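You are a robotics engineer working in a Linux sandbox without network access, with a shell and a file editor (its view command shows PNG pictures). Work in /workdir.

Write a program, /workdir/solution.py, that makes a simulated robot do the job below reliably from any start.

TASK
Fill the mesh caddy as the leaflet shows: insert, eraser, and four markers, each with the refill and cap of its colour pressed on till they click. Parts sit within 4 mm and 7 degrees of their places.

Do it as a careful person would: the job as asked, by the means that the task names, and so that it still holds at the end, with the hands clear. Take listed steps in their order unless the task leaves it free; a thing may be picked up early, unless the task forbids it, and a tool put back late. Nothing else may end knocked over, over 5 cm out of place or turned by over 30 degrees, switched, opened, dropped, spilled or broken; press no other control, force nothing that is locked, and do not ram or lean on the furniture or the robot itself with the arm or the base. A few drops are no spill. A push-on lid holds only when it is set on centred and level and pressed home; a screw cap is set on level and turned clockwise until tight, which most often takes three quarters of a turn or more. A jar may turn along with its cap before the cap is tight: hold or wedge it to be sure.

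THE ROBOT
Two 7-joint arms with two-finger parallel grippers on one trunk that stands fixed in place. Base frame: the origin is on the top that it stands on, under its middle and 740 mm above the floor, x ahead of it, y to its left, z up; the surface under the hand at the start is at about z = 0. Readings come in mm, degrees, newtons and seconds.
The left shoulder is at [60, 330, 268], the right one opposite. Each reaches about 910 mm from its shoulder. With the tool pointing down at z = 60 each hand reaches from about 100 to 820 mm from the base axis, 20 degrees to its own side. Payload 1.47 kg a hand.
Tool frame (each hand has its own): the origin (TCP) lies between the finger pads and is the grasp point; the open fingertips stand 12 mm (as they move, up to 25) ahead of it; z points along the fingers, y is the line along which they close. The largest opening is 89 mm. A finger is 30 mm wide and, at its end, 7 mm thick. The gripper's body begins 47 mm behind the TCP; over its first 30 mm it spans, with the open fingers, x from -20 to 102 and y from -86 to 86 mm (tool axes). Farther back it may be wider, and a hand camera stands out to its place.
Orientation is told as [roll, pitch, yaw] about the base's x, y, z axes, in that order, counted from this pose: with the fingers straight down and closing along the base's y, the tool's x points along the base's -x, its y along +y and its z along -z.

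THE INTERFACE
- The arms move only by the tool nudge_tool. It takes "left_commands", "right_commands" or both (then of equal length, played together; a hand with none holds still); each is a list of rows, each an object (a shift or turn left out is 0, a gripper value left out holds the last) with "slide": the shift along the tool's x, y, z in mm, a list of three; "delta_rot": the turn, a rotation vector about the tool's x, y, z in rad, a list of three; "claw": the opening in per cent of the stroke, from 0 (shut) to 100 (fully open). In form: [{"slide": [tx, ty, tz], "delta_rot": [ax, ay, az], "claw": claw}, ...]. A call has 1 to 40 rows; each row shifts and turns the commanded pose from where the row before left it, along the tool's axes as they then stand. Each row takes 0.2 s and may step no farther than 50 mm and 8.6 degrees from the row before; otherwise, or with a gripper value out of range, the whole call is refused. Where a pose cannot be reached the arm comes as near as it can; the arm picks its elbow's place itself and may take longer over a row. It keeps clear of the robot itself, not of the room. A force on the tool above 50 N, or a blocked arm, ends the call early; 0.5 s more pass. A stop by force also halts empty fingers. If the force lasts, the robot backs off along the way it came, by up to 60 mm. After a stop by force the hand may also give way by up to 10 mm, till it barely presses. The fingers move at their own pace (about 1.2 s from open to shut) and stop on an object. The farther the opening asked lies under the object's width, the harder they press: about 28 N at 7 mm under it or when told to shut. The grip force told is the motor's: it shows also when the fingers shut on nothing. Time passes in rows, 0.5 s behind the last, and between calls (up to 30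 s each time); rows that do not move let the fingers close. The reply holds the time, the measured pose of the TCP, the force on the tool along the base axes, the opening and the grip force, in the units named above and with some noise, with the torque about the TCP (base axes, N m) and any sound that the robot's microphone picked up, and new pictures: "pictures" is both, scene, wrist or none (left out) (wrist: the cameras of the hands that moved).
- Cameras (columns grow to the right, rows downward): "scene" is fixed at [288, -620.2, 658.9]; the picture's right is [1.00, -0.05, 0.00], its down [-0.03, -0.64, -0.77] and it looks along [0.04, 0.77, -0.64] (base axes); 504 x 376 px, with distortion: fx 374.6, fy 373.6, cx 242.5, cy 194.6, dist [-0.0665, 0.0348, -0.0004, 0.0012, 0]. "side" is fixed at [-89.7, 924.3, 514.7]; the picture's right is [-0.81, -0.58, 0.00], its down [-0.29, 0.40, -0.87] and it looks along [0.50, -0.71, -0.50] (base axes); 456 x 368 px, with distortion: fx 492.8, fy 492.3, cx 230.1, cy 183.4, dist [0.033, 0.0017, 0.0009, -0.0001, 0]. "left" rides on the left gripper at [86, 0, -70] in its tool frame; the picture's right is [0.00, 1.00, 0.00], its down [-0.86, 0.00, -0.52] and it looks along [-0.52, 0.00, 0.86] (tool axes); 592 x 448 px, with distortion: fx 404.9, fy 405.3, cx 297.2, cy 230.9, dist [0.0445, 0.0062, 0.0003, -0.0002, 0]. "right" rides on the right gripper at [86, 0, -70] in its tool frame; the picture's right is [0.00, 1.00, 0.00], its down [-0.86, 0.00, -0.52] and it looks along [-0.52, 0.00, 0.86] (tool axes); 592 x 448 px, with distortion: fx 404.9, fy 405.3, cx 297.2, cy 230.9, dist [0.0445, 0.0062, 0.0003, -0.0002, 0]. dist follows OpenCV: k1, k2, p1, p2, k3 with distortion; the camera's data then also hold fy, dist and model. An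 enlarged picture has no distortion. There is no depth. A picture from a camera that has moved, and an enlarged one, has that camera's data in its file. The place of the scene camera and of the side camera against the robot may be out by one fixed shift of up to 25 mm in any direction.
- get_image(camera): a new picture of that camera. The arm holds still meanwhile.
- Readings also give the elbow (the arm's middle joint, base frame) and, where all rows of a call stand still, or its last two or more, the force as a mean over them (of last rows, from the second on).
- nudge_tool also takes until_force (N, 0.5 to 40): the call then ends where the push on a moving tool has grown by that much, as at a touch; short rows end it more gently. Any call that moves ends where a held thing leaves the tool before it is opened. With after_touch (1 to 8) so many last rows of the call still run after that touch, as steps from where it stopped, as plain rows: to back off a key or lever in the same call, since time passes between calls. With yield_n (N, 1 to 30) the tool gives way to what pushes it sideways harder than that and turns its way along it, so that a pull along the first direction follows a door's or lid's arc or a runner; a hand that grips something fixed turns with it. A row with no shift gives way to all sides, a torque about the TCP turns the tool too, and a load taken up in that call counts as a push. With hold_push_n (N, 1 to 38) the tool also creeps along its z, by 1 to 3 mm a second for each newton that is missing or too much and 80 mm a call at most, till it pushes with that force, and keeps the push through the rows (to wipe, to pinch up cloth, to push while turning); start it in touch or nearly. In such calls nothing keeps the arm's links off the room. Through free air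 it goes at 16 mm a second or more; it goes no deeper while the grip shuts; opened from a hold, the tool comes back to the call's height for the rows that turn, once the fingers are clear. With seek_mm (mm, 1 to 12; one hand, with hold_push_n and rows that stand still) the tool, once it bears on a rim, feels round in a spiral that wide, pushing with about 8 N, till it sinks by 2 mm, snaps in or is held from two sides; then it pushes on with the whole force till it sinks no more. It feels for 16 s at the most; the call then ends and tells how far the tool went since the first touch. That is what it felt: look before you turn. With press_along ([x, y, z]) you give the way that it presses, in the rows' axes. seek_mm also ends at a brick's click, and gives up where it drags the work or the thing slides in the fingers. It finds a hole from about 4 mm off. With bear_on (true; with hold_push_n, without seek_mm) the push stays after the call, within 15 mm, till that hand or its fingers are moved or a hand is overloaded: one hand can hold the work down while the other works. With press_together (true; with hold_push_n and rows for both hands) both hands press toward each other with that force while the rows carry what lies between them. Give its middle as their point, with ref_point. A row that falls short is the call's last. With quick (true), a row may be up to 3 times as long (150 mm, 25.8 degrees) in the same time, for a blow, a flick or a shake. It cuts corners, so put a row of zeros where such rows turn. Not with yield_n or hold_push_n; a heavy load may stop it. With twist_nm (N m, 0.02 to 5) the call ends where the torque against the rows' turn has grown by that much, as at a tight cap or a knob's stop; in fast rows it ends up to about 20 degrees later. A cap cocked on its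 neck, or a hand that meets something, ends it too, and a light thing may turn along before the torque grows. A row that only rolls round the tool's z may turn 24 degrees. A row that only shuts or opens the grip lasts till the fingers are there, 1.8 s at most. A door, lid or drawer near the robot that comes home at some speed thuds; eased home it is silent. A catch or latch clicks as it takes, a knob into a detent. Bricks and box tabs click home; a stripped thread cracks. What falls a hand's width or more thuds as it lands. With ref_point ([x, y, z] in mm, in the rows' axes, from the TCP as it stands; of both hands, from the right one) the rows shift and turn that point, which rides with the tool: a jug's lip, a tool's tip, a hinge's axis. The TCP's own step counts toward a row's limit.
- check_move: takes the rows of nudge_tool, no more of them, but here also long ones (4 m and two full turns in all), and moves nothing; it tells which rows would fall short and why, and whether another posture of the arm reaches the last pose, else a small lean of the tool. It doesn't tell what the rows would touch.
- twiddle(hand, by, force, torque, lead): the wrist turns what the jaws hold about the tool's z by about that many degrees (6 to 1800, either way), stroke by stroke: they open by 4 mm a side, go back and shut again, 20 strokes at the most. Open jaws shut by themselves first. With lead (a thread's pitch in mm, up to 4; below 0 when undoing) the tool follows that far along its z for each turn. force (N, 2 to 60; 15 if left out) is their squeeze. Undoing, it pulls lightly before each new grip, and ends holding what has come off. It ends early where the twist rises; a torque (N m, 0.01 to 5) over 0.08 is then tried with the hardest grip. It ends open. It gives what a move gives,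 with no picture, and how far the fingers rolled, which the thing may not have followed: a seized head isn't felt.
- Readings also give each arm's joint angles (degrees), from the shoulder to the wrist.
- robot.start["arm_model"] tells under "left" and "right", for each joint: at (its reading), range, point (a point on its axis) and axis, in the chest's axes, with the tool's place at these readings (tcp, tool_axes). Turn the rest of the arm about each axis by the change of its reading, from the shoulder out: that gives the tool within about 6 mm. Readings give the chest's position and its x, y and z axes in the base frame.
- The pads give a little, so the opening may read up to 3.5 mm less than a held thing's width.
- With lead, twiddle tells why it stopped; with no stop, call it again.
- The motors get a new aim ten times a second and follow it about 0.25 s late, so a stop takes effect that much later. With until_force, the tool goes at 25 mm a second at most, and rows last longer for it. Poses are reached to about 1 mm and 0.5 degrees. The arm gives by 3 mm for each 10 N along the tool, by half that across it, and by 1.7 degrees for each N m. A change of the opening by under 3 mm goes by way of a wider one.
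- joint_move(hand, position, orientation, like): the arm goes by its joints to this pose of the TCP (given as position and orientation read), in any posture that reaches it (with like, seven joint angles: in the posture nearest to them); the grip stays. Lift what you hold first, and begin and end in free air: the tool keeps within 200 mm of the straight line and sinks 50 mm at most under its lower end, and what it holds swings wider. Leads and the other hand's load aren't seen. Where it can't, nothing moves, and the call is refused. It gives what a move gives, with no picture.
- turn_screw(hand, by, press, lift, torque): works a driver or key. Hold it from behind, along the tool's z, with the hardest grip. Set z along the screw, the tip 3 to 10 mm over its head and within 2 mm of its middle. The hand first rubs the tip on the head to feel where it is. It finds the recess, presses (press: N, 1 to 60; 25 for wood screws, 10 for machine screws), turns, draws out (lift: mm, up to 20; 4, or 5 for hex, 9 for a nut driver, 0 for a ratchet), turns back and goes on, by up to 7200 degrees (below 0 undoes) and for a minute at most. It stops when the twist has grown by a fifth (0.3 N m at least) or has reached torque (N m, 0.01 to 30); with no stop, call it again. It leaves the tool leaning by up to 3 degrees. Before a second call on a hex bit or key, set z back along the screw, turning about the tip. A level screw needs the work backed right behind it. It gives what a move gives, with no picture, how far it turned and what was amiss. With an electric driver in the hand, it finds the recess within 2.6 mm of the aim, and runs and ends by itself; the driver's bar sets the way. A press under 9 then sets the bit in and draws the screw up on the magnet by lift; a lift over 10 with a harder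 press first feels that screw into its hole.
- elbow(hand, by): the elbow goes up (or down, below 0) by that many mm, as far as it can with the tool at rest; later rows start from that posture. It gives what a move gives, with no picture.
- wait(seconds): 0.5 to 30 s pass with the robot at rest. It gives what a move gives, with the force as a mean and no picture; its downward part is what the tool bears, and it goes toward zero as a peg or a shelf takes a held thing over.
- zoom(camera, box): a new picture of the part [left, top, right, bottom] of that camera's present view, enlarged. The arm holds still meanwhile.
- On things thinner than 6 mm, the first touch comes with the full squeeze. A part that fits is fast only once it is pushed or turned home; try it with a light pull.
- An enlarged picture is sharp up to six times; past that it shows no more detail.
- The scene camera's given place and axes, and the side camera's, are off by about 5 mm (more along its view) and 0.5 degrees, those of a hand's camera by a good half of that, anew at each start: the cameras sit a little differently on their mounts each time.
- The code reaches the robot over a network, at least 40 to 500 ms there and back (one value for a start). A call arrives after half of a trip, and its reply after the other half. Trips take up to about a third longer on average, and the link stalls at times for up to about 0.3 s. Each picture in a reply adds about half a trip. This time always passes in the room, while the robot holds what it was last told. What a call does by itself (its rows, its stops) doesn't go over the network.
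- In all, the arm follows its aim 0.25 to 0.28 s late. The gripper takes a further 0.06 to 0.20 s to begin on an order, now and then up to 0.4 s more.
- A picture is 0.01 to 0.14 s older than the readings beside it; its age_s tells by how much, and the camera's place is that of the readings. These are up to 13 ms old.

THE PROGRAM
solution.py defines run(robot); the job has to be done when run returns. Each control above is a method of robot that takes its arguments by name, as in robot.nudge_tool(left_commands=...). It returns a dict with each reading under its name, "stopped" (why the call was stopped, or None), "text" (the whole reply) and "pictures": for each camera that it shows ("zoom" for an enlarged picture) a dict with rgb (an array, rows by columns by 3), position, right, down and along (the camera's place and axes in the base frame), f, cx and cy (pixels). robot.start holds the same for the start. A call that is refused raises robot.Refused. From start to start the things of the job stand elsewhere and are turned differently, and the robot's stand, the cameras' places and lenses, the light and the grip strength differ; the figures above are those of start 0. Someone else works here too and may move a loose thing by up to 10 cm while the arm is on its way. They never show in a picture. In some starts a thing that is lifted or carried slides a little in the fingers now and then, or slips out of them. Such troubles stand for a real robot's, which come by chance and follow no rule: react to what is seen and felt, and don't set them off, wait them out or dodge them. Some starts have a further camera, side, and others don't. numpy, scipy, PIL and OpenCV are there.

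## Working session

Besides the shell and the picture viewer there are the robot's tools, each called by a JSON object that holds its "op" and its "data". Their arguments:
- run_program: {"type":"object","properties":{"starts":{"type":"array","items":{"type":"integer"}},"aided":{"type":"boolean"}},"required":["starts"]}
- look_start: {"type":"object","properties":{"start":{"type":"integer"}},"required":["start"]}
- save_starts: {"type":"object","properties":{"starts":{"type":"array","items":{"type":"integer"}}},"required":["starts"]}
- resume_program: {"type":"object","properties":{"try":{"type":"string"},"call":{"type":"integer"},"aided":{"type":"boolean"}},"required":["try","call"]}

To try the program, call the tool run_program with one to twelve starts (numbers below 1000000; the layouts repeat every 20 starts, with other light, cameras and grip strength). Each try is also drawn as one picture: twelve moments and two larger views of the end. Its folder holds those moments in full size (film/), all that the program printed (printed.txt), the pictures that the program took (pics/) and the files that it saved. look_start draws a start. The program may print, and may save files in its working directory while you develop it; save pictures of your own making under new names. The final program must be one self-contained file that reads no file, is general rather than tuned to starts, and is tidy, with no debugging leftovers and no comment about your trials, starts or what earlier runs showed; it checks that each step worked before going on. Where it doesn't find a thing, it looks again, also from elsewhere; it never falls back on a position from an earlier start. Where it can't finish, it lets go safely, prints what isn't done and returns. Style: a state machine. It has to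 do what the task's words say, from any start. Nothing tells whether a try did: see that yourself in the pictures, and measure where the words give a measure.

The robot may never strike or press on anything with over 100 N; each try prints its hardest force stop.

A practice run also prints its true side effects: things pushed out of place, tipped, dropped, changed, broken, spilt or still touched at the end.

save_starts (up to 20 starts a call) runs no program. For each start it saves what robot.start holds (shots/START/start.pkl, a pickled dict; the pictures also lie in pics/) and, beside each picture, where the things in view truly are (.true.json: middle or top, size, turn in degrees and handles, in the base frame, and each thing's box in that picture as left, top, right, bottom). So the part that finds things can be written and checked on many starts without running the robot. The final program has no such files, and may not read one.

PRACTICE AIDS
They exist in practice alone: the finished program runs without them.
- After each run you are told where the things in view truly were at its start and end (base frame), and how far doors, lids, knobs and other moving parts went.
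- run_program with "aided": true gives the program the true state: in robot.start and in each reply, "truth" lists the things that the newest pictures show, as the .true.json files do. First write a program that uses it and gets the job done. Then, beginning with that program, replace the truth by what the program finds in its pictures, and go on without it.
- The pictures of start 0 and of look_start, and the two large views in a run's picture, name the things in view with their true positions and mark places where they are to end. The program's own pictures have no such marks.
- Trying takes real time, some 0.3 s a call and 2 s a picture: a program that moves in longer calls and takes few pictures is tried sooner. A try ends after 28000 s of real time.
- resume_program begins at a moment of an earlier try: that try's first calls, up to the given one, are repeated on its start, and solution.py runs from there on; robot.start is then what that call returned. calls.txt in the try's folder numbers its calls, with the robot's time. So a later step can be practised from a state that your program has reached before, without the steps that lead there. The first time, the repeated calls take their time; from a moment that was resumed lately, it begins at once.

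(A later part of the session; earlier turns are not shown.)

```bash
cd /workdir && cat src/p1_geometry.py src/p2_vision.py
```

```text
"""Fill the mesh caddy as its leaflet shows: insert, barrels, refills, caps, eraser.

The parts are found with the hand cameras by fitting their known shapes to the
pictures. Every grasp and placing is picked from many candidates with a
collision model of the desk. A state machine works through the leaflet's steps
and checks each of them. Lengths are in mm, angles in degrees, and a pose is a
4 x 4 matrix in the base frame.
"""
from collections import namedtuple
from contextlib import suppress
from itertools import product

import cv2
import numpy as np
from scipy.spatial.transform import Rotation

# ------------------------------------------------------------------ geometry

X, Y, Z = np.eye(3)
inverse = np.linalg.inv


def unit(vectors):
    return vectors / np.maximum(np.linalg.norm(vectors, axis=-1, keepdims=True), 1e-9)


def frame(position=(0, 0, 0), rotation=np.eye(3)):
    pose = np.eye(4)
    pose[:3, :3], pose[:3, 3] = rotation, position
    return pose


def turn(axis, degrees):
    return frame(rotation=cv2.Rodrigues(np.radians(degrees) * np.asarray(axis, float))[0])


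def twist(step):
    """The pose made of a shift (first three) and a rotation vector (last three)."""
    return frame(step[:3]) @ turn(step[3:], 1)


def untwist(pose):
    return np.r_[pose[:3, 3], Rotation.from_matrix(pose[:3, :3]).as_rotvec(degrees=True)]


def from_axes(position, *axes):
    return frame(position, Rotation.from_matrix(np.transpose(axes)).as_matrix())


def along(position, axis, side):
    """A pose with its z on `axis` and its x as near to `side` as can be."""
    y = unit(np.cross(axis, side))
    return from_axes(position, np.cross(y, axis), y, axis)


def apply(pose, points):
    """Carry points (n, 3) by a pose, or by each of a stack of poses."""
    return points @ np.swapaxes(pose[..., :3, :3], -1, -2) + pose[..., None, :3, 3]


def heading(degrees):
    return np.array([np.cos(np.radians(degrees)), np.sin(np.radians(degrees)), 0])


def angle_between(a, b):
    return np.degrees(np.arccos(np.clip(unit(a) @ unit(b), -1, 1)))


# -------------------------------------------------------------------- shapes

class Piece:
    """A convex prism with rounded corners; `profile` lists (height, inset) from below."""

    def __init__(self, length, width, radius, profile, tinted=True, at=(0, 0)):
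        self.tinted, self.radius = tinted, radius
        self.low, self.high = profile[0][0], profile[-1][0]
        self.centre = np.array([*at, (self.low + self.high) / 2])
        self.core = np.array([length / 2 - radius, width / 2 - radius])
        angles = np.radians(np.arange(3.75, 360, 7.5))
        rim = np.c_[np.cos(angles), np.sin(angles)]
        self.vertices = np.vstack([
            np.c_[at + np.sign(rim) * self.core + rim * (radius - inset), np.full(len(rim), z)]
            for z, inset in profile])

    def distance(self, points):
        offset = np.abs(points - self.centre)
        x, y = offset[..., 0] - self.core[0], offset[..., 1] - self.core[1]
        flat = (np.hypot(np.maximum(x, 0), np.maximum(y, 0))
                + np.minimum(np.maximum(x, y), 0) - self.radius)
        z = offset[..., 2] - (self.high - self.low) / 2
        return (np.hypot(np.maximum(flat, 0), np.maximum(z, 0))
                + np.minimum(np.maximum(flat, z), 0))

    def entry(self, origin, rays):
        """How far each ray runs before it meets the piece; infinite where it misses."""
        origin, rays = origin - self.centre, rays + 1e-9
        half = np.r_[self.core + self.radius, (self.high - self.low) / 2]
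        near = ((-np.sign(rays) * half - origin) / rays).max(-1)
        far = ((np.sign(rays) * half - origin) / rays).min(-1)
        if not self.core.any():
            pace = np.sum(rays[:, :2] ** 2, -1)
            middle = -rays[:, :2] @ origin[:2] / pace
            square = middle ** 2 - (origin[:2] @ origin[:2] - self.radius ** 2) / pace
            chord = np.sign(square) * np.sqrt(np.abs(square))
            near, far = np.maximum(near, middle - chord), np.minimum(far, middle + chord)
        return np.where((near <= far) & (far > 0), near, np.inf)


def drum(radius, profile, tinted=True, at=(0, 0)):
    return Piece(2 * radius, 2 * radius, radius, profile, tinted, at)


def block(length, width, low, high, radius=0.1, tinted=True, at=(0, 0)):
    return Piece(length, width, radius, [(low, 0), (high, 0)], tinted, at)


def basket(length, width, rim, y):
    """A mesh wall under a round wire."""
    return Piece(length, width, 6.5, [(3, 1.5), (rim - 1.5, 0), (rim - 0.4, 0.4), (rim, 1.5)], at=(0, y))


# The leaflet's colours from left to right, seen from the tray, and the holes for them.
COLOURS = ('black', 'red', 'blue', 'green')
HOLE_PITCH = 36
HOLES = HOLE_PITCH * np.array([-1.5, -0.5, 0.5, 1.5])
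CADDY_FLOOR, CADDY_RIM, TRAY_RIM = 4, 44.4, 18.4
COMPARTMENT_Y, TRAY_Y = 32.4, -29.5
INSERT_HEIGHT, ERASER_HEIGHT, CAP_HEIGHT = 52, 32, 45
BARREL_SHOULDER, BARREL_LENGTH, REFILL_COLLAR = 85.3, 95.2, 66.2
RACK_FLOOR, RACK_HEIGHT, RACK_PITCH = 4, 36, 42

# Each shape stands on z = 0. Its tinted pieces have the colour by which it is seen.
SHAPES = {
    'caddy': [block(160, 123, 1, 3),
              basket(159, 55, CADDY_RIM, COMPARTMENT_Y), basket(121.6, 62, TRAY_RIM, TRAY_Y)],
    'insert': [block(150, 46, 0, INSERT_HEIGHT - 0.01, tinted=False)]
    + [drum(11.6, [(INSERT_HEIGHT, 0)], at=(x, 0)) for x in HOLES],
    'eraser': [block(108, 48, 0, 9.9, 2, tinted=False),
               Piece(110, 50, 3.6, [(9.9, 0), (28.6, 0), (30.4, 0.8), (31.2, 2.5), (ERASER_HEIGHT, 8)])],
    'barrel': [drum(10.25, [(0, 4.3), (1.3, 1.3), (4.3, 0), (14.2, 0)]),
               drum(10.25, [(14.2, 0), (73.3, 0)], tinted=False),
               drum(10.25, [(73.3, 0), (BARREL_SHOULDER, 0)]),
               drum(8.5, [(BARREL_SHOULDER, 0), (94.6, 0), (BARREL_LENGTH, 0.6)])],
    'refill': [drum(5.9, [(0, 1.8), (1.8, 0), (REFILL_COLLAR, 0)]),
               drum(8.3, [(REFILL_COLLAR, 0), (76, 0), (85.7, 5.3)], tinted=False),
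               drum(2.5, [(85.7, 0), (91, 0), (93.5, 1)])],
    'cap': [drum(11.15, [(0, 0), (43, 0), (CAP_HEIGHT, 2)])],
    'rack': [block(170, 44, 0, RACK_HEIGHT - 0.01, tinted=False),
             block(170, 44, RACK_HEIGHT, RACK_HEIGHT)],
    'leaflet': [block(420, 300, -100, -0.01, tinted=False, at=(0, 150)),
                block(420, 300, 0, 0, at=(0, 150))],
}
ROUND = ('barrel', 'refill', 'cap')


class Thing:
    """A shape with a colour and, once it has been seen, a pose."""

    def __init__(self, kind, colour=None, pose=None, pieces=None):
        self.kind, self.colour, self.pose = kind, colour, pose
        self.pieces = pieces or SHAPES[kind]
        self.name = f'{colour} {kind}' if kind in ROUND else kind
        self.vertices = np.vstack([piece.vertices for piece in self.pieces])
        low, high = self.vertices.min(0), self.vertices.max(0)
        self.middle, self.size = (low + high) / 2, high - low

    def at(self, pose):
        return Thing(self.kind, self.colour, pose, self.pieces)

    def point(self, *local):
        return apply(self.pose, np.array([local], float))[0]

    @property
    def centre(self):
        return self.point(*self.middle)

    @property
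    def axis(self):
        return self.pose[:3, 2]

    @property
    def upright(self):
        return self.axis[2] > 0.9

    def distance(self, points):
        local = (points - self.pose[:3, 3]) @ self.pose[:3, :3]
        return np.min([piece.distance(local) for piece in self.pieces], axis=0)

    def spheres(self, pose):
        """Rows of (x, y, z, radius) that fill the shape at that pose."""
        radius = self.size.min() / 2 if self.kind in ROUND else 10
        reach = np.maximum(self.size / 2 - radius, 0)
        ticks = [np.linspace(-r, r, int(np.ceil(r / radius)) + 1) for r in reach]
        grid = np.stack(np.meshgrid(*ticks), -1).reshape(-1, 3) + self.middle
        return np.c_[apply(pose, grid), np.full(len(grid), radius)]


def clearance(things, centres, radii, far=60):
    """The least gap between spheres (..., n, 3) and the things, up to `far`."""
    gaps = np.full(centres.shape[:-1], float(far))
    radii = np.broadcast_to(radii, gaps.shape)
    for thing in things:
        reach = np.linalg.norm(thing.size) / 2 + far + radii
        near = np.einsum('...i,...i', *2 * [centres - thing.centre]) < reach ** 2
        if near.any():
            gaps[near] = np.minimum(gaps[near], thing.distance(centres[near]) - radii[near])
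    return gaps.min(-1)


# ------------------------------------------------------------------- gripper

FULL_OPENING, PAD_HALF_WIDTH, BODY_SPHERES = 88.8, 15, 12
TOOL_DOWN = np.diag([-1., 1, -1, 1])
CAMERA_ON_TOOL = from_axes([86.3, 0, -70], Y, [-0.856, 0, -0.517], [-0.517, 0, 0.856])


def fingertip(opening):
    """How far the fingertips stand ahead of the TCP: they swing on a linkage."""
    return np.sqrt(55 ** 2 - (opening / 2 - 8.5) ** 2) - 29.7


def gripper_spheres(opening):
    """Rows of (x, y, z, radius) in the tool frame: both fingers, then body and camera."""
    tip, inner = fingertip(opening), opening / 2
    pivot = np.array([0, inner + 11.5, tip - 46, 8])
    knuckle = np.array([0, np.interp(opening, [21, 50, 89], [53, 64, 78]),
                        np.interp(opening, [21, 50, 89], [-45, -51, -65]), 9])
    finger = [(x, inner + 3.75, tip - 3.75 - back, 3.75)
              for x in np.linspace(-11.5, 11.5, 5) for back in (0, 7, 14, 22, 31)]
    finger += [(x, inner + 8, tip - back, 5.5) for x in (-3, 3) for back in (13.5, 22, 30, 38)]
    finger += [pivot + [x, 0, 0, 0] for x in (-7, 7)]
    finger += list(np.linspace(pivot, knuckle, 5)[1:]) + [(knuckle + [0, 50, -80, 9]) / 2]
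    finger = np.array(finger)
    body = [(0, y, z, 30) for y in (-25, 0, 25) for z in (-73, -100, -128)]
    body += [(-35, 0, -110, 26), (62, 0, -120, 16), (96, 0, -86, 29)]
    return np.vstack([finger, finger * [1, -1, 1, 1], body])


def fingers(tool, opening):
    """The two fingers with a rim around them, as they hide things from a camera."""
    tip, inner = fingertip(opening), opening / 2
    pieces = [piece for side in (-1, 1) for piece in (
        block(35, 11, tip - 60, tip + 2.5, at=(0, side * (inner + 4.5))),
        block(22, 12, tip - 60, tip - 6, at=(0, side * (inner + 12))))]
    return Thing('fingers', 'black', tool, pieces)


class Trouble(Exception):
    """A step did not go as planned."""


# -------------------------------------------------------------------- vision

TINTED = 0.35
# The parts of an outline that have to lie on edges in a picture.
LOST, FOUND, SURE = 0.45, 0.6, 0.8
# The part of an outline that has to be in sight to judge a thing by it.
SEEN = 0.4
# How far a fit may move a thing along and about the axes.
ON_DESK = np.array([30, 30, 0.01, 0.01, 0.01, 30])
NEARLY_STILL = np.array([2, 2, 0.01, 0.01, 0.01, 2])
SEATED = np.array([2, 2, 0.01, 0.01, 0.01, 0.2])
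LYING_STILL = np.array([4, 4, 1, 0.01, 0.01, 4])
JUST_SEATED = np.array([2, 2, 2, 2, 2, 1])
GRIPPED = np.array([0.15, 0.15, 0.15, 0.15, 0.15, 0.01])
SLIDING = np.array([3, 0.3, 3, 0.3, 3, 0.01])
FIXED = np.full(6, 0.01)
MOUNT_SPREAD = np.array([3, 3, 6, 0.35, 0.35, 0.35])
# Further starts for a fit, which may otherwise cling to a false edge close by.
AROUND = [frame(3 * heading(yaw)) for yaw in range(0, 360, 45)]

Outline = namedtuple('Outline', 'points normals signs share')
Match = namedtuple('Match', 'support share')


def tint(rgb, colour):
    """How strongly pixels show a colour: about 0 for the desk, over TINTED for a part."""
    red, green, blue = np.moveaxis(rgb, -1, 0)
    high, low = np.maximum(np.maximum(red, green), blue), np.minimum(np.minimum(red, green), blue)
    if colour == 'black':
        return -0.8 * np.log(high + 0.03) - 1.5 * np.maximum((high - low) / (high + 0.2) - 0.1, 0)
    if colour == 'white':
        return 1.6 * np.log(low + 0.03)
    lead = {'red': 1.4 * (red - np.maximum(green, blue)),
            'green': 2 * np.minimum(green - red, 2 * (green - blue)),
            'blue': 1.4 * (blue - np.maximum(red, green)),
            'yellow': np.minimum(red, green) - blue}
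    return np.maximum(lead[colour], 0) / (high + 0.1)


def sample(image, pixels):
    pixels = pixels.astype(np.float32)
    return cv2.remap(image, pixels[..., 0], pixels[..., 1], cv2.INTER_LINEAR,
                     borderMode=cv2.BORDER_REPLICATE)


class View:
    """A picture of a hand's camera, without distortion and with the desk's grey as 1."""

    def __init__(self, picture, hand):
        self.hand = hand
        self.reported = from_axes(*(picture[key] for key in ('position', 'right', 'down', 'along')))
        self.tool = self.reported @ inverse(CAMERA_ON_TOOL)
        self.fingers = fingers(self.tool, hand.opening)
        self.load = hand.load and hand.load.at(self.tool @ hand.hold)
        self.focal, self.centre = picture['f'], np.array([picture['cx'], picture['cy']])
        rgb = picture['rgb'].astype(np.float32)
        self.size = np.array(rgb.shape[1::-1])
        some = rgb[::4, ::4].reshape(-1, 3)
        greys = some[(np.ptp(some, axis=1) < 0.3 * some.max(1)) & (some.max(1) > 70)]
        grey = np.median(greys, 0) if len(greys) else np.full(3, 130, np.float32)
        self.rgb = cv2.GaussianBlur(rgb / grey, (0, 0), 0.7)
        self.tints = {}

    @property
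    def pose(self):
        return self.reported @ self.hand.mount

    def project(self, points):
        pose = self.pose
        local = (points - pose[:3, 3]) @ pose[:3, :3]
        return self.centre + self.focal * local[..., :2] / np.maximum(local[..., 2:], 1)

    def rays(self, pixels):
        local = np.c_[(pixels - self.centre) / self.focal, np.ones(len(pixels))]
        return unit(local) @ self.pose[:3, :3].T

    def contains(self, pixels, border=0):
        return np.all((pixels >= border) & (pixels <= self.size - 1 - border), -1)

    def tint(self, colour):
        if colour not in self.tints:
            self.tints[colour] = tint(self.rgb, colour)
        return self.tints[colour]

    def cast(self, pixels, things):
        """The pieces of the things and the hand, and how far each pixel's ray runs to each."""
        origin, rays = self.pose[:3, 3], self.rays(pixels)
        pieces, depths = [], []
        for thing in filter(None, dict.fromkeys([*things, self.fingers, self.load])):
            offset = thing.centre - origin
            if offset @ offset - np.max(rays @ offset, initial=0) ** 2 < thing.size @ thing.size / 4:
                turned = thing.pose[:3, :3]
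                for piece in thing.pieces:
                    pieces.append((thing, piece))
                    depths.append(piece.entry((origin - thing.pose[:3, 3]) @ turned, rays @ turned))
        return pieces, np.reshape(depths, (len(pieces), len(pixels)))

    def rim(self, thing, piece):
        """Points on the contour of a piece, in its own frame, and its normals in the picture."""
        pixels = self.project(apply(thing.pose, piece.vertices))
< truncated lines 352-358 >
...s, 'right'), len(sides)) - 1])
        return points, tangents[:, ::-1] * [1, -1]

    def outline(self, thing, others):
        """Where the thing's colour ends in this view, as far as that can be seen."""
        rims = [self.rim(thing, piece) for piece in thing.pieces]
        points, normals = (np.vstack(part) for part in zip(*rims))
        owners = np.repeat(np.arange(len(rims)), [len(rim[0]) for rim in rims])
        tinted = np.array([piece.tinted for piece in thing.pieces])[owners]
        world = apply(thing.pose, points)
        pixels, ranges = self.project(world), np.linalg.norm(world - self.pose[:3, 3], axis=1)
        pieces, depths = self.cast(np.vstack([pixels - 1.5 * normals, pixels + 3 * normals]),
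                                   [thing, *others])
        own = np.array([owner is thing for owner, _ in pieces] + [False])
        alike = np.array([piece.tinted and owner.colour == thing.colour
                          for owner, piece in pieces] + [False])
        inside, outside = np.split(np.vstack([depths, np.full(2 * len(points), 1e6)]), 2, axis=1)
        if not own.any():
            return Outline(points[:0], normals[:0], owners[:0], 0)
        each = np.arange(len(points))
        surface = np.minimum(inside[owners, each], ranges + 3)
        inside[owners, each] = outside[owners, each] = np.inf
        beside = np.where(own[:, None], outside, np.inf).argmin(0)
        beside_alike = alike[beside] & np.isfinite(outside[beside, each])
        edge = (inside[own].min(0) >= surface - 0.001) & (tinted != beside_alike)
        seen = (edge & self.contains(pixels, 4) & (inside[~own].min(0) >= surface - 1)
                & (outside[~own].min(0) >= ranges - 3) & (tinted != alike[outside.argmin(0)]))
        return Outline(points[seen], normals[seen], np.where(tinted, 1, -1)[seen],
                       seen.sum() / max(edge.sum(), 1))

    def edges(self, thing, outline, reach):
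        """Look along the outline's normals for the edge: its pixels, and where there is one."""
        steps = np.arange(-reach - 3, reach + 4)
        pixels = self.project(apply(thing.pose, outline.points))
        outward = outline.normals * outline.signs[:, None]
        profiles = sample(self.rgb, pixels[:, None] + steps[:, None] * outward[:, None])
        tints = tint(profiles, thing.colour)
        slopes = np.linalg.norm(profiles[:, 2:] - profiles[:, :-2], axis=-1)[:, 1:-1]
        falls = (tints[:, :-6] - tints[:, 6:] > 0.15) | (tints[:, 1:-5] - tints[:, 5:-1] > 0.15)
        before, here, after = slopes[:, :-2], slopes[:, 1:-1], slopes[:, 2:]
        faintest = 0 if thing.kind == 'insert' else 0.15      # light falls on the walls of its holes
        peaks = falls & (tints[:, 1:-5] > faintest) & (here >= before) & (here > after)
        strength = peaks * np.sqrt(here) / (1 + (steps[3:-3] / reach) ** 2)
        best = np.arange(len(pixels)), strength.argmax(1)
        bend = np.minimum(before[best] - 2 * here[best] + after[best], -1e-6)
        offsets = steps[3:-3][best[1]] + np.clip((before - after)[best] / (2 * bend), -1, 1)
        return pixels + offsets[:, None] * outward, peaks[best]

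    def match(self, thing, others, allowed=1.8):
        """The part of the visible outline that lies on edges, and the part that is visible."""
        outline = self.outline(thing, others)
        if len(outline.points) < 10:
            return Match(0, 0)
        pixels, found = self.edges(thing, outline, int(allowed) + 1)
        misses = np.linalg.norm(pixels - self.project(apply(thing.pose, outline.points)), axis=1)
        return Match(np.mean(found * np.exp(-(misses / allowed) ** 4)), outline.share)

    def reaches(self, thing, doubt):
        """How many pixels to search in each round of a fit that starts `doubt` mm off."""
        scale = self.focal / np.linalg.norm(thing.centre - self.pose[:3, 3])
        return np.geomspace(max(doubt * scale, 4), 3, 4).round().astype(int).tolist() + [3]


def levers(points, pulls, pose):
    """How shifts along and turns about the axes of a pose move points along `pulls`."""
    return np.c_[pulls @ pose[:3, :3], np.radians(np.cross(points - pose[:3, 3], pulls)) @ pose[:3, :3]]


def fit(things, views, others, reaches, spread=ON_DESK, pivot=None, hand=None):
    """Move the things until their outlines lie on the edges that the views show.

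    `spread` tells how far they may move along and about the axes of the base,
    or those of `pivot`. With `hand`, the mount of its camera is fitted too.
    """
    spreads = np.r_[np.tile(spread, len(things)), MOUNT_SPREAD if hand else FIXED]
    moved = np.r_[np.zeros(6 * len(things)), untwist(hand.mount) if hand else np.zeros(6)]
    for reach in reaches:
        pivots = [frame(thing.centre) if pivot is None else pivot for thing in things]
        rows, misses, weights = [np.zeros((0, len(spreads)))], [[]], [[]]
        for view in views:
            for number, thing in enumerate(things):
                outline = view.outline(thing, [t for t in (*things, *others) if t is not thing])
                if len(outline.points) < 10:
                    continue
                pixels, found = view.edges(thing, outline, reach)
                world, normals = apply(thing.pose, outline.points[found]), outline.normals[found]
                here = view.project(world)
                pulls = np.transpose([np.sum((view.project(world + 0.01 * axis) - here) * normals, 1)
                                      for axis in np.eye(3)]) / 0.01
                row = np.zeros((len(world), len(spreads)))
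                row[:, 6 * number:6 * number + 6] = levers(world, pulls, pivots[number])
                if view.hand is hand:
                    row[:, -6:] = -levers(world, pulls, view.pose)
                rows.append(row)
                misses.append(np.sum((pixels[found] - here) * normals, 1))
                weights.append(np.full(len(world), min(60 / len(found), 2)))
        rows, misses, weights = np.vstack(rows), np.concatenate(misses), np.concatenate(weights)
        step = np.zeros(len(spreads))
        for scale in np.geomspace(reach, max(0.15 * reach, 0.6), 5):
            weighted = rows.T * weights / (1 + ((misses - rows @ step) / scale) ** 2) ** 2
            step = np.linalg.solve(weighted @ rows + np.diag(spreads ** -2.),
                                   weighted @ misses - moved / spreads ** 2)
        moved += step
        for thing, about, part in zip(things, pivots, step.reshape(-1, 6)):
            thing.pose = about @ twist(part) @ inverse(about) @ thing.pose
        if hand:
            hand.mount = hand.mount @ twist(step[-6:])


def resting_poses(thing):
    """The ways in which a loose thing can rest on the desk, all over the origin."""
    if thing.kind not in ROUND:
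        return np.array([turn(Z, yaw) for yaw in range(0, 360 if thing.kind == 'caddy' else 180, 6)])
    slope = 1.7 if thing.kind == 'refill' else 0
    lying = frame([0, 0, thing.pieces[0].radius]) @ turn(Y, 90 - slope)
    upright = frame([0, 0, RACK_FLOOR if thing.kind == 'refill' else 0])
    return np.array([upright] + [turn(Z, yaw) @ lying for yaw in range(0, 360, 8)])


def likeness(view, thing, poses):
    """A quick score for many poses: the colour within the tinted pieces, less that around them."""
    inner, outer = [], []
    for piece in thing.pieces:
        if piece.tinted:
            probes = piece.vertices[::6]
            if piece.core.any():
                corners = piece.vertices[6::12].reshape(-1, 4, 3)[[0, -1]]
                probes = np.linspace(corners, np.roll(corners, 1, 1), 8)[:-1].reshape(-1, 3)
                probes = np.unique(probes, axis=0)
            spokes = probes - piece.centre
            inner.append(probes - 0.3 * np.clip(spokes, -14, 14) - 0.03 * spokes)
            outer.append(probes + 5 * unit(spokes * [1, 1, 0.5]) + 0.05 * spokes)
    colour = np.clip(view.tint(thing.colour), -TINTED, 1.5 * TINTED)
    pixels = [view.project(apply(poses, np.vstack(points))) for points in (inner, outer)]
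    contrast = sample(colour, pixels[0]) - 0.7 * sample(colour, pixels[1])
    return np.mean(contrast * view.contains(pixels[1]), 1)


def patches(view, colour, others):
    """The middles and areas of the patches of a colour that no known thing accounts for.

    Shadows may join patches, so their strongest parts are listed as well.
    """
    tints = view.tint(colour).copy()
    rows, columns = np.nonzero(tints > TINTED)
    depths = view.cast(np.c_[columns, rows], [other for other in others if other.kind != 'rack'])[1]
    tints[rows, columns] *= np.isinf(depths).all(0)
    found = np.zeros((0, 3))
    for level in np.multiply(TINTED, [1, 1.5, 2]):
        _, _, boxes, middles = cv2.connectedComponentsWithStats((tints > level).astype(np.uint8))
        new = np.all(np.linalg.norm(middles[1:, None] - found[:, :2], axis=-1) > 4, 1)
        found = np.vstack([found, np.c_[middles, boxes[:, cv2.CC_STAT_AREA]][1:][new]])
    return found[:, :2], found[:, 2]


def patch_poses(view, thing, others):
    """For each patch of the thing's colour, the poses that put a tinted piece on it."""
    middles, areas = patches(view, thing.colour, others)
    rests, origin = resting_poses(thing), view.pose[:3, 3]
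    tinted = [piece for piece in thing.pieces if piece.tinted]
    anchors = np.array([piece.centre for piece in tinted])
    if thing.kind == 'caddy':
        anchors = np.mgrid[-20:21:10, -20:21:10, 12:13].reshape(3, -1).T
    anchors = apply(rests, anchors)
    sizes = np.sort([np.ptp(piece.vertices, axis=0) for piece in tinted])
    for area, ray in zip(areas, view.rays(middles)):
        extent = np.sqrt(area) * origin[2] / max(-ray[2], 0.01) / view.focal
        if 0.4 * sizes[:, 1].min() < extent < 1.8 * sizes.max() and ray[2] < -0.25:
            spots = origin + ray * (anchors[..., 2:] - origin[2]) / ray[2]
            poses = np.repeat(rests, anchors.shape[1], 0)
            poses[:, :3, 3] += (spots - anchors).reshape(-1, 3)
            yield poses


def distinct(thing, poses, scores, count, apart=None):
    """The numbers of the best poses that differ from each other."""
    apart = apart or 0.2 * thing.size.max()
    corners = np.array([[0, 0, 0], thing.size / 2 * (Z if thing.kind in ROUND else X)])
    marks = apply(poses, corners + thing.middle)
    left, chosen = np.argsort(-scores), []
    while len(left) and len(chosen) < count:
        chosen.append(left[0])
        left = left[np.linalg.norm(marks[left] - marks[left[0]], axis=-1).max(1) > apart]
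    return chosen


def confirm(thing, view, others, doubt):
    """Fit a copy of the thing to one view, allowing for the camera's error; return it and its match."""
    trial = thing.at(thing.pose)
    if len(view.outline(trial, others).points) < 10:
        return trial, Match(0, 0)
    depth = 0.3 if view.hand.calibrated else 4
    spread = np.array([doubt, doubt, depth, 0.01, 0.01, doubt])
    fit([trial], [view], others, view.reaches(trial, doubt), spread)
    match = view.match(trial, others)
    ray = trial.centre - view.pose[:3, 3]
    trial.pose = frame(ray * (thing.centre - trial.centre)[2] / ray[2]) @ trial.pose
    return trial, match


def follow(thing, view, others):
    """Like confirm, but a poor match is tried again from other poses near by."""
    tries = [confirm(thing, view, others, 10)]
    if tries[0][1].share > SEEN and tries[0][1].support < SURE:
        poses = poses_around(thing, 15, 3, 15, 3)
        tries += [confirm(thing.at(poses[i]), view, others, 4)
                  for i in distinct(thing, poses, likeness(view, thing, poses), 2, 5)]
    return max(tries, key=lambda result: result[1].support * min(result[1].share, tries[0][1].share))


def find(thing, views, others, hints=(), company=()):
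    """The thing's pose and how well the views bear it out, from 0 to 1.

    `hints` are poses to try first; `company` are things, posed in the thing's
    frame, that go with it.
    """
    def around(pose):
        rack = [Thing('rack', pose=pose @ frame(-RACK_FLOOR * Z))]
        return [*others, *(other.at(pose @ other.pose) for other in company),
                *(rack if thing.kind == 'refill' and pose[2, 2] > 0.9 else [])]

    def weigh(leads):
        best, doubt = (None, 0), min(6 + 0.04 * thing.size.max(), 14)
        for rank, (_, view, pose) in enumerate(sorted(leads, key=lambda lead: -lead[0])):
            if rank >= (20 if best[1] > FOUND else 50):
                break
            trial, match = confirm(thing.at(pose), view, around(pose), doubt)
            if match.support > max(best[1] - 0.1, 0.4) and not overlaps(trial, others):
                supports, shares = np.transpose([
                    match if other is view else confirm(trial, other, around(trial.pose), doubt)[1]
                    for other in views])
                quality = supports @ shares / max(shares.sum(), 0.8 if thing.kind == 'cap' else 0.5)
                best = (trial.pose, quality) if quality > best[1] else best
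        return best

    best = (None, 0)
    if len(hints):
        scores = np.array([likeness(view, thing, hints) for view in views])
        total = scores.sum(0)
        best = weigh([(total[i], views[scores[:, i].argmax()], hints[i])
                      for i in distinct(thing, hints, total, 5)])
    if best[1] < FOUND and thing.colour != 'white':
        leads = []
        for view in views:
            for poses in patch_poses(view, thing, others):
                scores = likeness(view, thing, poses)
                leads += [(scores[i], view, poses[i]) for i in {0, *distinct(thing, poses, scores, 4)}]
        best = weigh(leads)
    return best


def overlaps(thing, others):
    return any(other.distance(thing.centre) < 5 for other in others)


def leaflet_poses():
    """Where a leaflet may lean at the back of the desk, facing the robot."""
    return np.array([frame([x, y, 6]) @ turn(Z, yaw) @ turn(X, 60) for x in range(420, 640, 8)
                     for y in range(-320, 321, 16) for yaw in range(-104, -75, 4)])


def rack_poses(refill):
    """Where the rack may be, given one refill that stands in it."""
    return np.array([frame(refill.centre * [1, 1, 0]) @ turn(Z, yaw) @ frame(slot * RACK_PITCH * X)
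                     for slot in (0.5, 1.5) for yaw in range(0, 360, 3)])


def slot_poses(rack):
    return np.array([rack.pose @ frame([slot * RACK_PITCH, 0, RACK_FLOOR])
                     for slot in (-1.5, -0.5, 0.5, 1.5)])


def poses_around(thing, reach, step, swing, swing_step):
    """The thing's pose, shifted over the desk and turned about its middle."""
    shifts = np.mgrid[-reach:reach + 1:step, -reach:reach + 1:step, :1].reshape(3, -1).T
    turned = [frame(thing.centre) @ turn(Z, yaw) @ frame(-thing.centre) @ thing.pose
              for yaw in range(-swing, swing + 1, swing_step)]
    poses = np.repeat(turned, len(shifts), 0)
    poses[:, :3, 3] += np.tile(shifts, (len(turned), 1))
    return poses
```

```bash
cd /workdir && cat src/p3_motion.py
```

```text
# ---------------------------------------------------------------------- arms

MAST = [Thing('mast', pose=frame(), pieces=[drum(50, [(0, 0), (55, 0)]), drum(42, [(55, 0), (92, 0)]),
                                            block(200, 56, 92, 116, 6, at=(-20, 0))]),
        Thing('mast', pose=frame([-8, 0, 100]) @ turn(Y, -14), pieces=[drum(22, [(0, 0), (800, 0)])])]
DESK_TOP = Thing('desk', pose=frame(), pieces=[block(3000, 3000, -50, 0)])
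# Boxes stand in the back corners; the hand keeps out of them as far as its work allows.
BACK_CORNERS = Thing('corners', pose=frame(), pieces=[block(300, 500, 0, 95, at=(670, y)) for y in (-520, 520)])
SAFE_HEIGHT = 150
LINK_RADII = np.array([62, 58, 58, 62, 62] + [50, 46, 44, 44, 44, 44] + [52, 42, 42, 42.])
UPPER_ARM, FOREARM, WRIST = slice(0, 5), slice(5, 11), slice(11, 15)


class Arm:
    """Kinematics of one arm, for many postures at once."""

    def __init__(self, model, chest):
        self.zero, self.limits = np.array(model['at']), np.array(model['range'])
        self.points = apply(chest, np.array(model['point']))
        self.axes = unit(np.array(model['axis']) @ chest[:3, :3].T)
        self.tool = chest @ from_axes(model['tcp'], *model['tool_axes'])
        self.shoulder = self.points[0]
        self.column = Thing('column', pose=frame(self.shoulder * [1, 1, 0]), pieces=[
            drum(66, [(0, 0), (15, 0)]), drum(48, [(15, 0), (self.shoulder[2], 0)])])
        # At rest the arm points outwards, with the tool down and well above the desk.
        self.rest = np.array([0., -10, 0, 110, 0, 80, 0])
        ahead = self.forward(self.rest[None])[0][0, :3, 3] - self.shoulder
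        outward = 90 * np.sign(self.shoulder[1]) - np.degrees(np.arctan2(ahead[1], ahead[0]))
        self.rest[0] = outward * np.sign(self.axes[0, 2])

    def forward(self, postures):
        """The tool's poses, and a point on each joint's axis and its direction."""
        link = np.tile(np.eye(4), (len(postures), 1, 1))
        points, axes = [], []
        for point, axis, angle in zip(self.points, self.axes, np.radians(postures - self.zero).T):
            points.append(link[:, :3, :3] @ point + link[:, :3, 3])
            axes.append(link[:, :3, :3] @ axis)
            joint = np.tile(np.eye(4), (len(postures), 1, 1))
            joint[:, :3, :3] = Rotation.from_rotvec(np.outer(angle, axis)).as_matrix()
            joint[:, :3, 3] = point - joint[:, :3, :3] @ point
            link = link @ joint
        return link @ self.tool, np.stack(points, 1), np.stack(axes, 1)

    def solve(self, poses, postures, rounds):
        """Postures that reach the poses with the third joint as given, and which of them do."""
        postures, free = postures.copy(), [0, 1, 3, 4, 5, 6]
        for _ in range(rounds):
            tools, points, axes = self.forward(postures)
            spin = poses[:, :3, :3] @ np.swapaxes(tools[:, :3, :3], 1, 2)
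            error = np.c_[(poses - tools)[:, :3, 3] / 300, Rotation.from_matrix(spin).as_rotvec()]
            levers = np.cross(axes, tools[:, None, :3, 3] - points) / 300
            rates = np.concatenate([levers, axes], 2)[:, free]
            step = np.linalg.solve(rates @ np.swapaxes(rates, 1, 2) + 1e-3 * np.eye(6),
                                   rates @ error[..., None])[..., 0]
            step /= np.maximum(np.abs(step).max(1, keepdims=True) / 0.5, 1)
            postures[:, free] += np.degrees(step)
        postures[:, ::2] = (postures[:, ::2] + 180) % 360 - 180
        return postures, np.linalg.norm(error, axis=1) < 3e-3

    def seeds(self, poses):
        """For each pose some elbow-up postures to start the search from."""
        styles = np.array([(0, -10, elbow, 120, *wrist, 0) for elbow in (0, -35, 35)
                           for wrist in ((0, 75), (100, 45), (-100, 45), (140, -45))], float)
        poses = np.repeat(poses, len(styles), 0)
        postures = np.tile(styles, (len(poses) // len(styles), 1))
        wrist = poses[:, :3, 3] - 240 * poses[:, :3, 2] - self.shoulder
        bearing = np.degrees(np.arctan2(wrist[:, 1], wrist[:, 0]))
        postures[:, 0] = bearing * np.sign(self.axes[0, 2]) - postures[:, 2]
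        tools, _, axes = self.forward(postures)
        sine = np.sum(np.cross(tools[:, :3, 1], poses[:, :3, 1]) * axes[:, 6], 1)
        postures[:, 6] = np.degrees(np.arctan2(sine, np.sum(tools[:, :3, 1] * poses[:, :3, 1], 1)))
        return postures, len(styles)

    def slack(self, postures):
        return np.minimum(postures - self.limits[:, 0], self.limits[:, 1] - postures).min(-1)

    def links(self, postures):
        """The tool's poses and the centres of the spheres that stand for the links."""
        tools, points, axes = self.forward(postures)
        shoulder, upper, elbow, wrist, flange = (points[:, i] for i in (0, 2, 3, 4, 6))
        bend = wrist + axes[:, 4] * np.sum((elbow - wrist) * axes[:, 4], 1, keepdims=True)
        centres = [*np.linspace(shoulder, upper, 4), elbow, *np.linspace(bend, wrist, 7),
                   *np.linspace(flange - 105 * tools[:, :3, 2], flange - 15 * tools[:, :3, 2], 3)]
        return tools, np.stack(centres, 1)


def sphere_gap(centres, radii, others, other_radii):
    apart = np.linalg.norm(centres[..., :, None, :] - others[..., None, :, :], axis=-1)
    return (apart - radii[:, None] - other_radii).min((-1, -2))


# A path lists the poses of a tool on its way down: high, near and at the work.
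Plan = namedtuple('Plan', 'cost posture path')


def paths_to(works, rise, spheres, slant=0, climb=30):
    """Paths down to the poses (n, 4, 4); the upper leg may slant along the tool."""
    near = works.copy()
    near[:, :3, 3] += rise
    lowest = (apply(near, spheres[:, :3])[..., 2] - spheres[:, 3]).min(-1, keepdims=True)
    high = near.copy()
    high[:, :3, 3] += np.maximum(SAFE_HEIGHT - lowest, climb) * (Z - slant * works[:, :3, 2] * [1, 1, 0])
    return np.stack([high, near, works], 1)


def swept(paths, gripper, load=None):
    """The centres and radii of the spheres along each path; a load counts down to the near pose."""
    legs = [np.linspace(paths[:, i], paths[:, i + 1], 5, axis=1)[:, 1:] for i in range(paths.shape[1] - 1)]
    poses = np.concatenate([paths[:, :1], *legs], 1)
    sets = [(poses, gripper)] + ([] if load is None else [(poses[:, :5], load)])
    return (np.concatenate([apply(at, spheres[:, :3]).reshape(len(paths), -1, 3) for at, spheres in sets], 1),
            np.concatenate([np.tile(spheres[:, 3], at.shape[1]) for at, spheres in sets]))


def rows_between(start, end, step):
    """Rows for nudge_tool that lead in a straight line from one pose to the other."""
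    way = untwist(inverse(start) @ end)
    count = int(np.ceil(max(np.linalg.norm(way[:3]) / step, np.linalg.norm(way[3:]) / 6, 1)))
    return [{'slide': (way[:3] @ turn(way[3:], i / count)[:3, :3] / count).tolist(),
             'delta_rot': np.radians(way[3:] / count).tolist()} for i in range(count)]


class Hand:
    """One arm with its gripper and camera."""

    def __init__(self, desk, side):
        self.desk, self.side = desk, side
        start = desk.readings
        self.arm = Arm(start['arm_model'][side],
                       from_axes(start['chest position'], *start['chest axes']))
        self.mirror = np.array([1, np.sign(self.arm.shoulder[1]), 1])
        self.trim = np.eye(4)       # from the read pose to the one that the camera reports
        self.mount = np.eye(4)      # from the reported pose of the camera to its true one
        self.calibrated = False
        self.random = np.random.default_rng(0)
        self.refused = np.zeros((0, 7))     # postures that the arm did not get to
        self.aim = self.pose        # where the last order leads
        self.path = []              # the way by which the hand came down
        self.load, self.hold = None, None   # the thing in the fingers, its pose in the tool frame

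    def read(self, name):
        return np.array(self.desk.readings[f'{self.side}_{name}'], float)

    @property
    def pose(self):
        rotation = Rotation.from_euler('xyz', self.read('orientation'), degrees=True)
        return frame(self.read('position'), rotation.as_matrix()) @ TOOL_DOWN @ self.trim

    @property
    def opening(self):
        return float(self.read('width'))

    @property
    def posture(self):
        return self.read('joint angles')

    @property
    def other(self):
        return next(hand for hand in self.desk.hands if hand is not self)

    def spheres(self):
        """The gripper and its load as rows of (x, y, z, radius) in the tool frame."""
        spheres = gripper_spheres(self.opening)
        return np.vstack([self.load.spheres(self.hold), spheres]) if self.load else spheres

    def view(self, enlarged=1):
        """A picture with the arm at rest; it also tells where the tool is better than the readings do."""
        self.desk.call('wait', seconds=0.5)
        half = np.array(self.desk.robot.start['pictures'][self.side]['rgb'].shape[1::-1]) / 2
        box = np.r_[half - half / enlarged, half + half / enlarged].round().astype(int)
        reply = self.desk.robot.zoom(camera=self.side, box=box.tolist())
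        view = View(reply['pictures']['zoom'], self)
        self.trim = self.trim @ inverse(self.pose) @ view.tool
        return view

    # Planning

    def robot_gap(self, postures, spheres, other_posture):
        """The least gap between the moving parts of this arm and the rest of the robot."""
        tools, links = self.arm.links(postures)
        hand, radii = apply(tools, spheres[:, :3]), spheres[:, 3]
        outer = np.concatenate([links[:, FOREARM.start:], hand], 1)
        outer_radii = np.r_[LINK_RADII[FOREARM.start:], radii]
        other_tool, other_links = self.other.arm.links(other_posture[None])
        other_body = self.other.spheres()[-BODY_SPHERES:]
        return np.min([
            clearance([self.arm.column, *MAST], outer, outer_radii),
            clearance([self.other.arm.column], outer, outer_radii + 30),
            sphere_gap(outer[:, 5:], outer_radii[5:], links[:, :3], LINK_RADII[:3] - 8),
            sphere_gap(hand, radii, links[:, FOREARM], LINK_RADII[FOREARM]),
            sphere_gap(np.concatenate([links, hand[:, ::-3]], 1), np.r_[LINK_RADII, radii[::-3]] + 55,
                       np.concatenate([other_links, apply(other_tool, other_body[:, :3])], 1),
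                       np.r_[LINK_RADII, other_body[:, 3] + 30])], 0)

    def crowding(self, paths, gripper, load=None, ignore=None, margin=1):
        """For each path a cost for passing close to things; infinite where it touches any."""
        centres, radii = swept(paths, gripper, load)
        middle = paths[..., :3, 3].mean((0, 1))
        span = np.linalg.norm(centres - middle, axis=-1).max() + 70
        gaps = np.array([clearance([thing], centres, radii, 40) for thing in (*self.desk.obstacles(ignore), *MAST)
                         if thing.distance(middle) < span] + [np.full(len(paths), 40)])
        costs = (np.sum(30 / (np.maximum(gaps, 0) + 2) - 30 / 42, 0)
                 + 0.3 * (10 - clearance([BACK_CORNERS], centres, radii, 10)))
        return np.where((gaps.min(0) >= margin) & ((centres[..., 2] - radii).min(1) > 0.5), costs, np.inf)

    def plan(self, paths, costs, gripper, load=None, ignore=None, margin=1):
        """Plans for the paths (n, k, 4, 4) that the arm can follow without touching, cheapest first."""
        costs = costs + self.crowding(paths, gripper, load, ignore, margin)
        order, plans = np.argsort(costs)[:np.isfinite(costs).sum()], []
        while len(order) and len(plans) < 8:
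            batch, order = order[:40], order[40:]
            plans += self.postures_for(paths[batch], costs[batch], gripper, self.desk.obstacles(ignore))
        return sorted(plans, key=lambda plan: plan.cost)

    def postures_for(self, paths, costs, gripper, obstacles):
        postures, styles = self.arm.seeds(paths[:, -1])
        rows = np.repeat(np.arange(len(paths)), styles)
        worst = np.zeros(len(rows))
        # With a load the arm does not pass from one bend of the wrist to the other.
        bend = -1 if self.load and self.posture[5] < 0 else 1
        for stage in reversed(range(paths.shape[1])):
            first = stage == paths.shape[1] - 1
            solved, good = self.arm.solve(paths[rows, stage], postures, 22 if first else 9)
            good &= (self.arm.slack(solved) > 5) & (first | (np.abs(solved - postures).max(1) < 50))
            rows, postures, worst = rows[good], solved[good], worst[good]
            if not len(rows):
                return []
            links = self.arm.links(postures)[1]
            room = np.minimum(clearance(obstacles, links, LINK_RADII),
                              (links[..., 2] - LINK_RADII).min(1))
            gap = self.robot_gap(postures, gripper, self.other.arm.rest)
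            strain = (200 / np.maximum(room, 1) + 100 / (np.maximum(gap, 0) + 4) + 0.5 * np.maximum(45 - gap, 0)
                      + 60 / self.arm.slack(postures) + np.abs(postures) @ [0, 0, 0.06, 0, 0.02, 0, 0]
                      + 150 / np.maximum(postures[:, 3] - 20, 1) + np.interp(bend * postures[:, 5], [10, 35], [30, 0]))
            good = (room > 8) & (gap > 2)
            rows, postures, worst = rows[good], postures[good], np.maximum(worst, strain)[good]
            if not len(rows):
                return []
        refusals = np.sum(np.abs(postures[:, None] - self.refused).max(-1) < 15, 1)
        total = costs[rows] + worst + 0.01 * np.abs(postures - self.posture).sum(1) + 10 * refusals
        best = [min(np.flatnonzero(rows == row), key=total.__getitem__)
                for row in np.unique(rows[refusals < 5])]
        return [Plan(total[i], postures[i], paths[rows[i]]) for i in best]

    def room(self, postures):
        """For each posture the gaps to the things and to the robot, less those wanted in a sweep."""
        (tools, links), spheres = self.arm.links(postures), self.spheres()
        to_things = clearance([*self.desk.obstacles(), DESK_TOP, BACK_CORNERS],
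                              np.concatenate([links, apply(tools, spheres[:, :3])], 1),
                              np.r_[LINK_RADII, spheres[:, 3]])
        return np.c_[to_things - 30, self.robot_gap(postures, spheres, self.other.posture) - 12]

    def sweep_is_free(self, start, end, least):
        """Whether the joints can turn evenly from one posture to the other."""
        postures = np.linspace(start, end, int(np.abs(end - start).max() / 3) + 3)
        track = self.arm.forward(postures)[0][:, :3, 3]
        chord = unit(track[-1] - track[0])
        swing = np.linalg.norm(track - track[0] - np.outer((track - track[0]) @ chord, chord), axis=1)
        return (swing.max() < 170 and track[:, 2].min() > min(track[0, 2], track[-1, 2]) - 35
                and np.all(self.room(postures) >= least))

    def route(self, goal, direct):
        """Postures that lead to the goal by free sweeps, if there are any."""
        start, random = self.posture, self.random
        least = np.minimum(self.room(np.array([start, goal])).min(0) - 2, 0)
        if direct and self.sweep_is_free(start, goal, least):
            return [goal]
        for spread in np.linspace(5, 40, 120):
            stops = np.linspace(start, goal, random.integers(3, 5))
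            stops[1:-1] += random.normal(0, spread, 7) * [1, 1, 0.3, 1, 0.5, 1, 0.5]
            if (self.arm.slack(stops[1:-1]).min() > 5 and self.room(stops[1:-1]).min() > 0
                    and all(self.sweep_is_free(*leg, least) for leg in zip(stops, stops[1:]))):
                return list(stops[1:])
        return []

    # Moving

    def travel(self, plans):
        """Go to the high end of the first of the plans that the robot accepts."""
        self.withdraw()
        for plan, direct in ((plan, direct) for direct in (True, False, False) for plan in plans[:6]):
            route = self.route(plan.posture, direct)
            with suppress(self.desk.robot.Refused):
                for posture in route[:-1]:
                    self.swing(self.arm.forward(posture[None])[0][0], posture)
                if route:
                    self.swing(plan.path[0], plan.posture)
                    if self.can_follow(plan.path):
                        self.path = plan.path
                        return
            self.refused = np.vstack([self.refused, plan.posture])
        raise Trouble(f'the {self.side} arm finds no way to the work')

    def visit(self, poses, costs, margin=1):
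        """Go to the best of the poses; to a low one from above."""
        paths = paths_to(poses, 0, self.spheres(), climb=0)[:, :2]
        self.travel(self.plan(paths, costs, self.spheres(), margin=margin))
        if self.path[0][2, 3] > self.path[1][2, 3] + 1:
            self.slide(self.path[1])

    def parked(self):
        return np.abs(self.posture - self.arm.rest)[:2].max() < 15

    def park(self):
        if not self.parked():
            rests = np.array([np.r_[self.arm.rest[:6], roll] for roll in (self.posture[6] * 0.9, 0)])
            poses = self.arm.forward(rests)[0]
            self.travel([Plan(0, rest, pose[None]) for rest, pose in zip(rests, poses)])

    def swing(self, pose, posture):
        orientation = Rotation.from_matrix((pose @ TOOL_DOWN)[:3, :3]).as_euler('xyz', degrees=True)
        reply = self.desk.call('joint_move', hand=self.side, position=pose[:3, 3].tolist(),
                               orientation=orientation.tolist(), like=posture.tolist())
        self.aim = self.pose if reply['stopped'] else pose
        if reply['stopped']:
            raise Trouble(f'the {self.side} arm was stopped on its way')

    def nudge(self, rows, **options):
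        return self.desk.call('nudge_tool', **{f'{self.side}_commands': rows}, **options)

    def can_follow(self, path):
        rows = [row for start, end in zip(path, path[1:]) for row in rows_between(start, end, 20)]
        return len(rows) <= 1 or 'would fall short' not in self.desk.robot.check_move(
            **{f'{self.side}_commands': rows})['text']

    def slide(self, target, step=25, guard=None, lead=(0, 0, 0)):
        """Move straight to the target; False if a touch of `guard` newtons ended the move.

        `lead` is added to the order to make up for the arm's giving way.
        """
        rows = rows_between(self.aim, frame(lead) @ target, step)
        options = {'until_force': guard} if guard else {}
        for first in range(0, len(rows), 40):
            reply = self.nudge(rows[first:first + 40], **options)
            if 'out of reach' in reply['text'] or (reply['stopped'] and not guard):
                self.aim = self.pose
                raise Trouble(f'the {self.side} hand was held up')
            if reply['stopped']:
                way = unit(target[:3, 3] - self.aim[:3, 3])
                self.aim = frame(way * (way @ (self.pose - target)[:3, 3])) @ target
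                return False
        self.aim = target
        return True

    def settle(self, points, tolerance=0.4):
        """Take out the arm's error, as measured at points of the tool frame.

        The arm ignores tiny orders, so each correction goes by way of a short rise.
        """
        up = 2 * self.aim[2, :3]
        for _ in range(6):
            if np.abs((apply(self.aim, points) - apply(self.pose, points)) * [1, 1, 0.5]).max() < tolerance:
                return
            error = 0.7 * untwist(inverse(self.pose) @ self.aim)
            self.nudge([{'slide': (error[:3] + up).tolist(), 'delta_rot': np.radians(error[3:]).tolist()},
                        {'slide': (-up).tolist()}])

    def open_to(self, opening):
        if abs(opening - self.opening) > 1:
            self.nudge([{'claw': float(np.clip(100 * opening / FULL_OPENING, 0, 100))}])

    def rise(self, height):
        """Go straight up until nothing of the hand and its load is under that height."""
        spheres = self.spheres()
        lift = height - (apply(self.aim, spheres[:, :3])[:, 2] - spheres[:, 3]).min()
        if lift > 2:
            self.slide(frame(lift * Z) @ self.aim)

    def withdraw(self):
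        """Go back up the way that the hand came down."""
        path, self.path = self.path, []
        for pose, step in reversed(list(zip(path, (20, 8)))):
            if pose[2, 3] > self.aim[2, 3] + 1:
                self.slide(pose, step)
```

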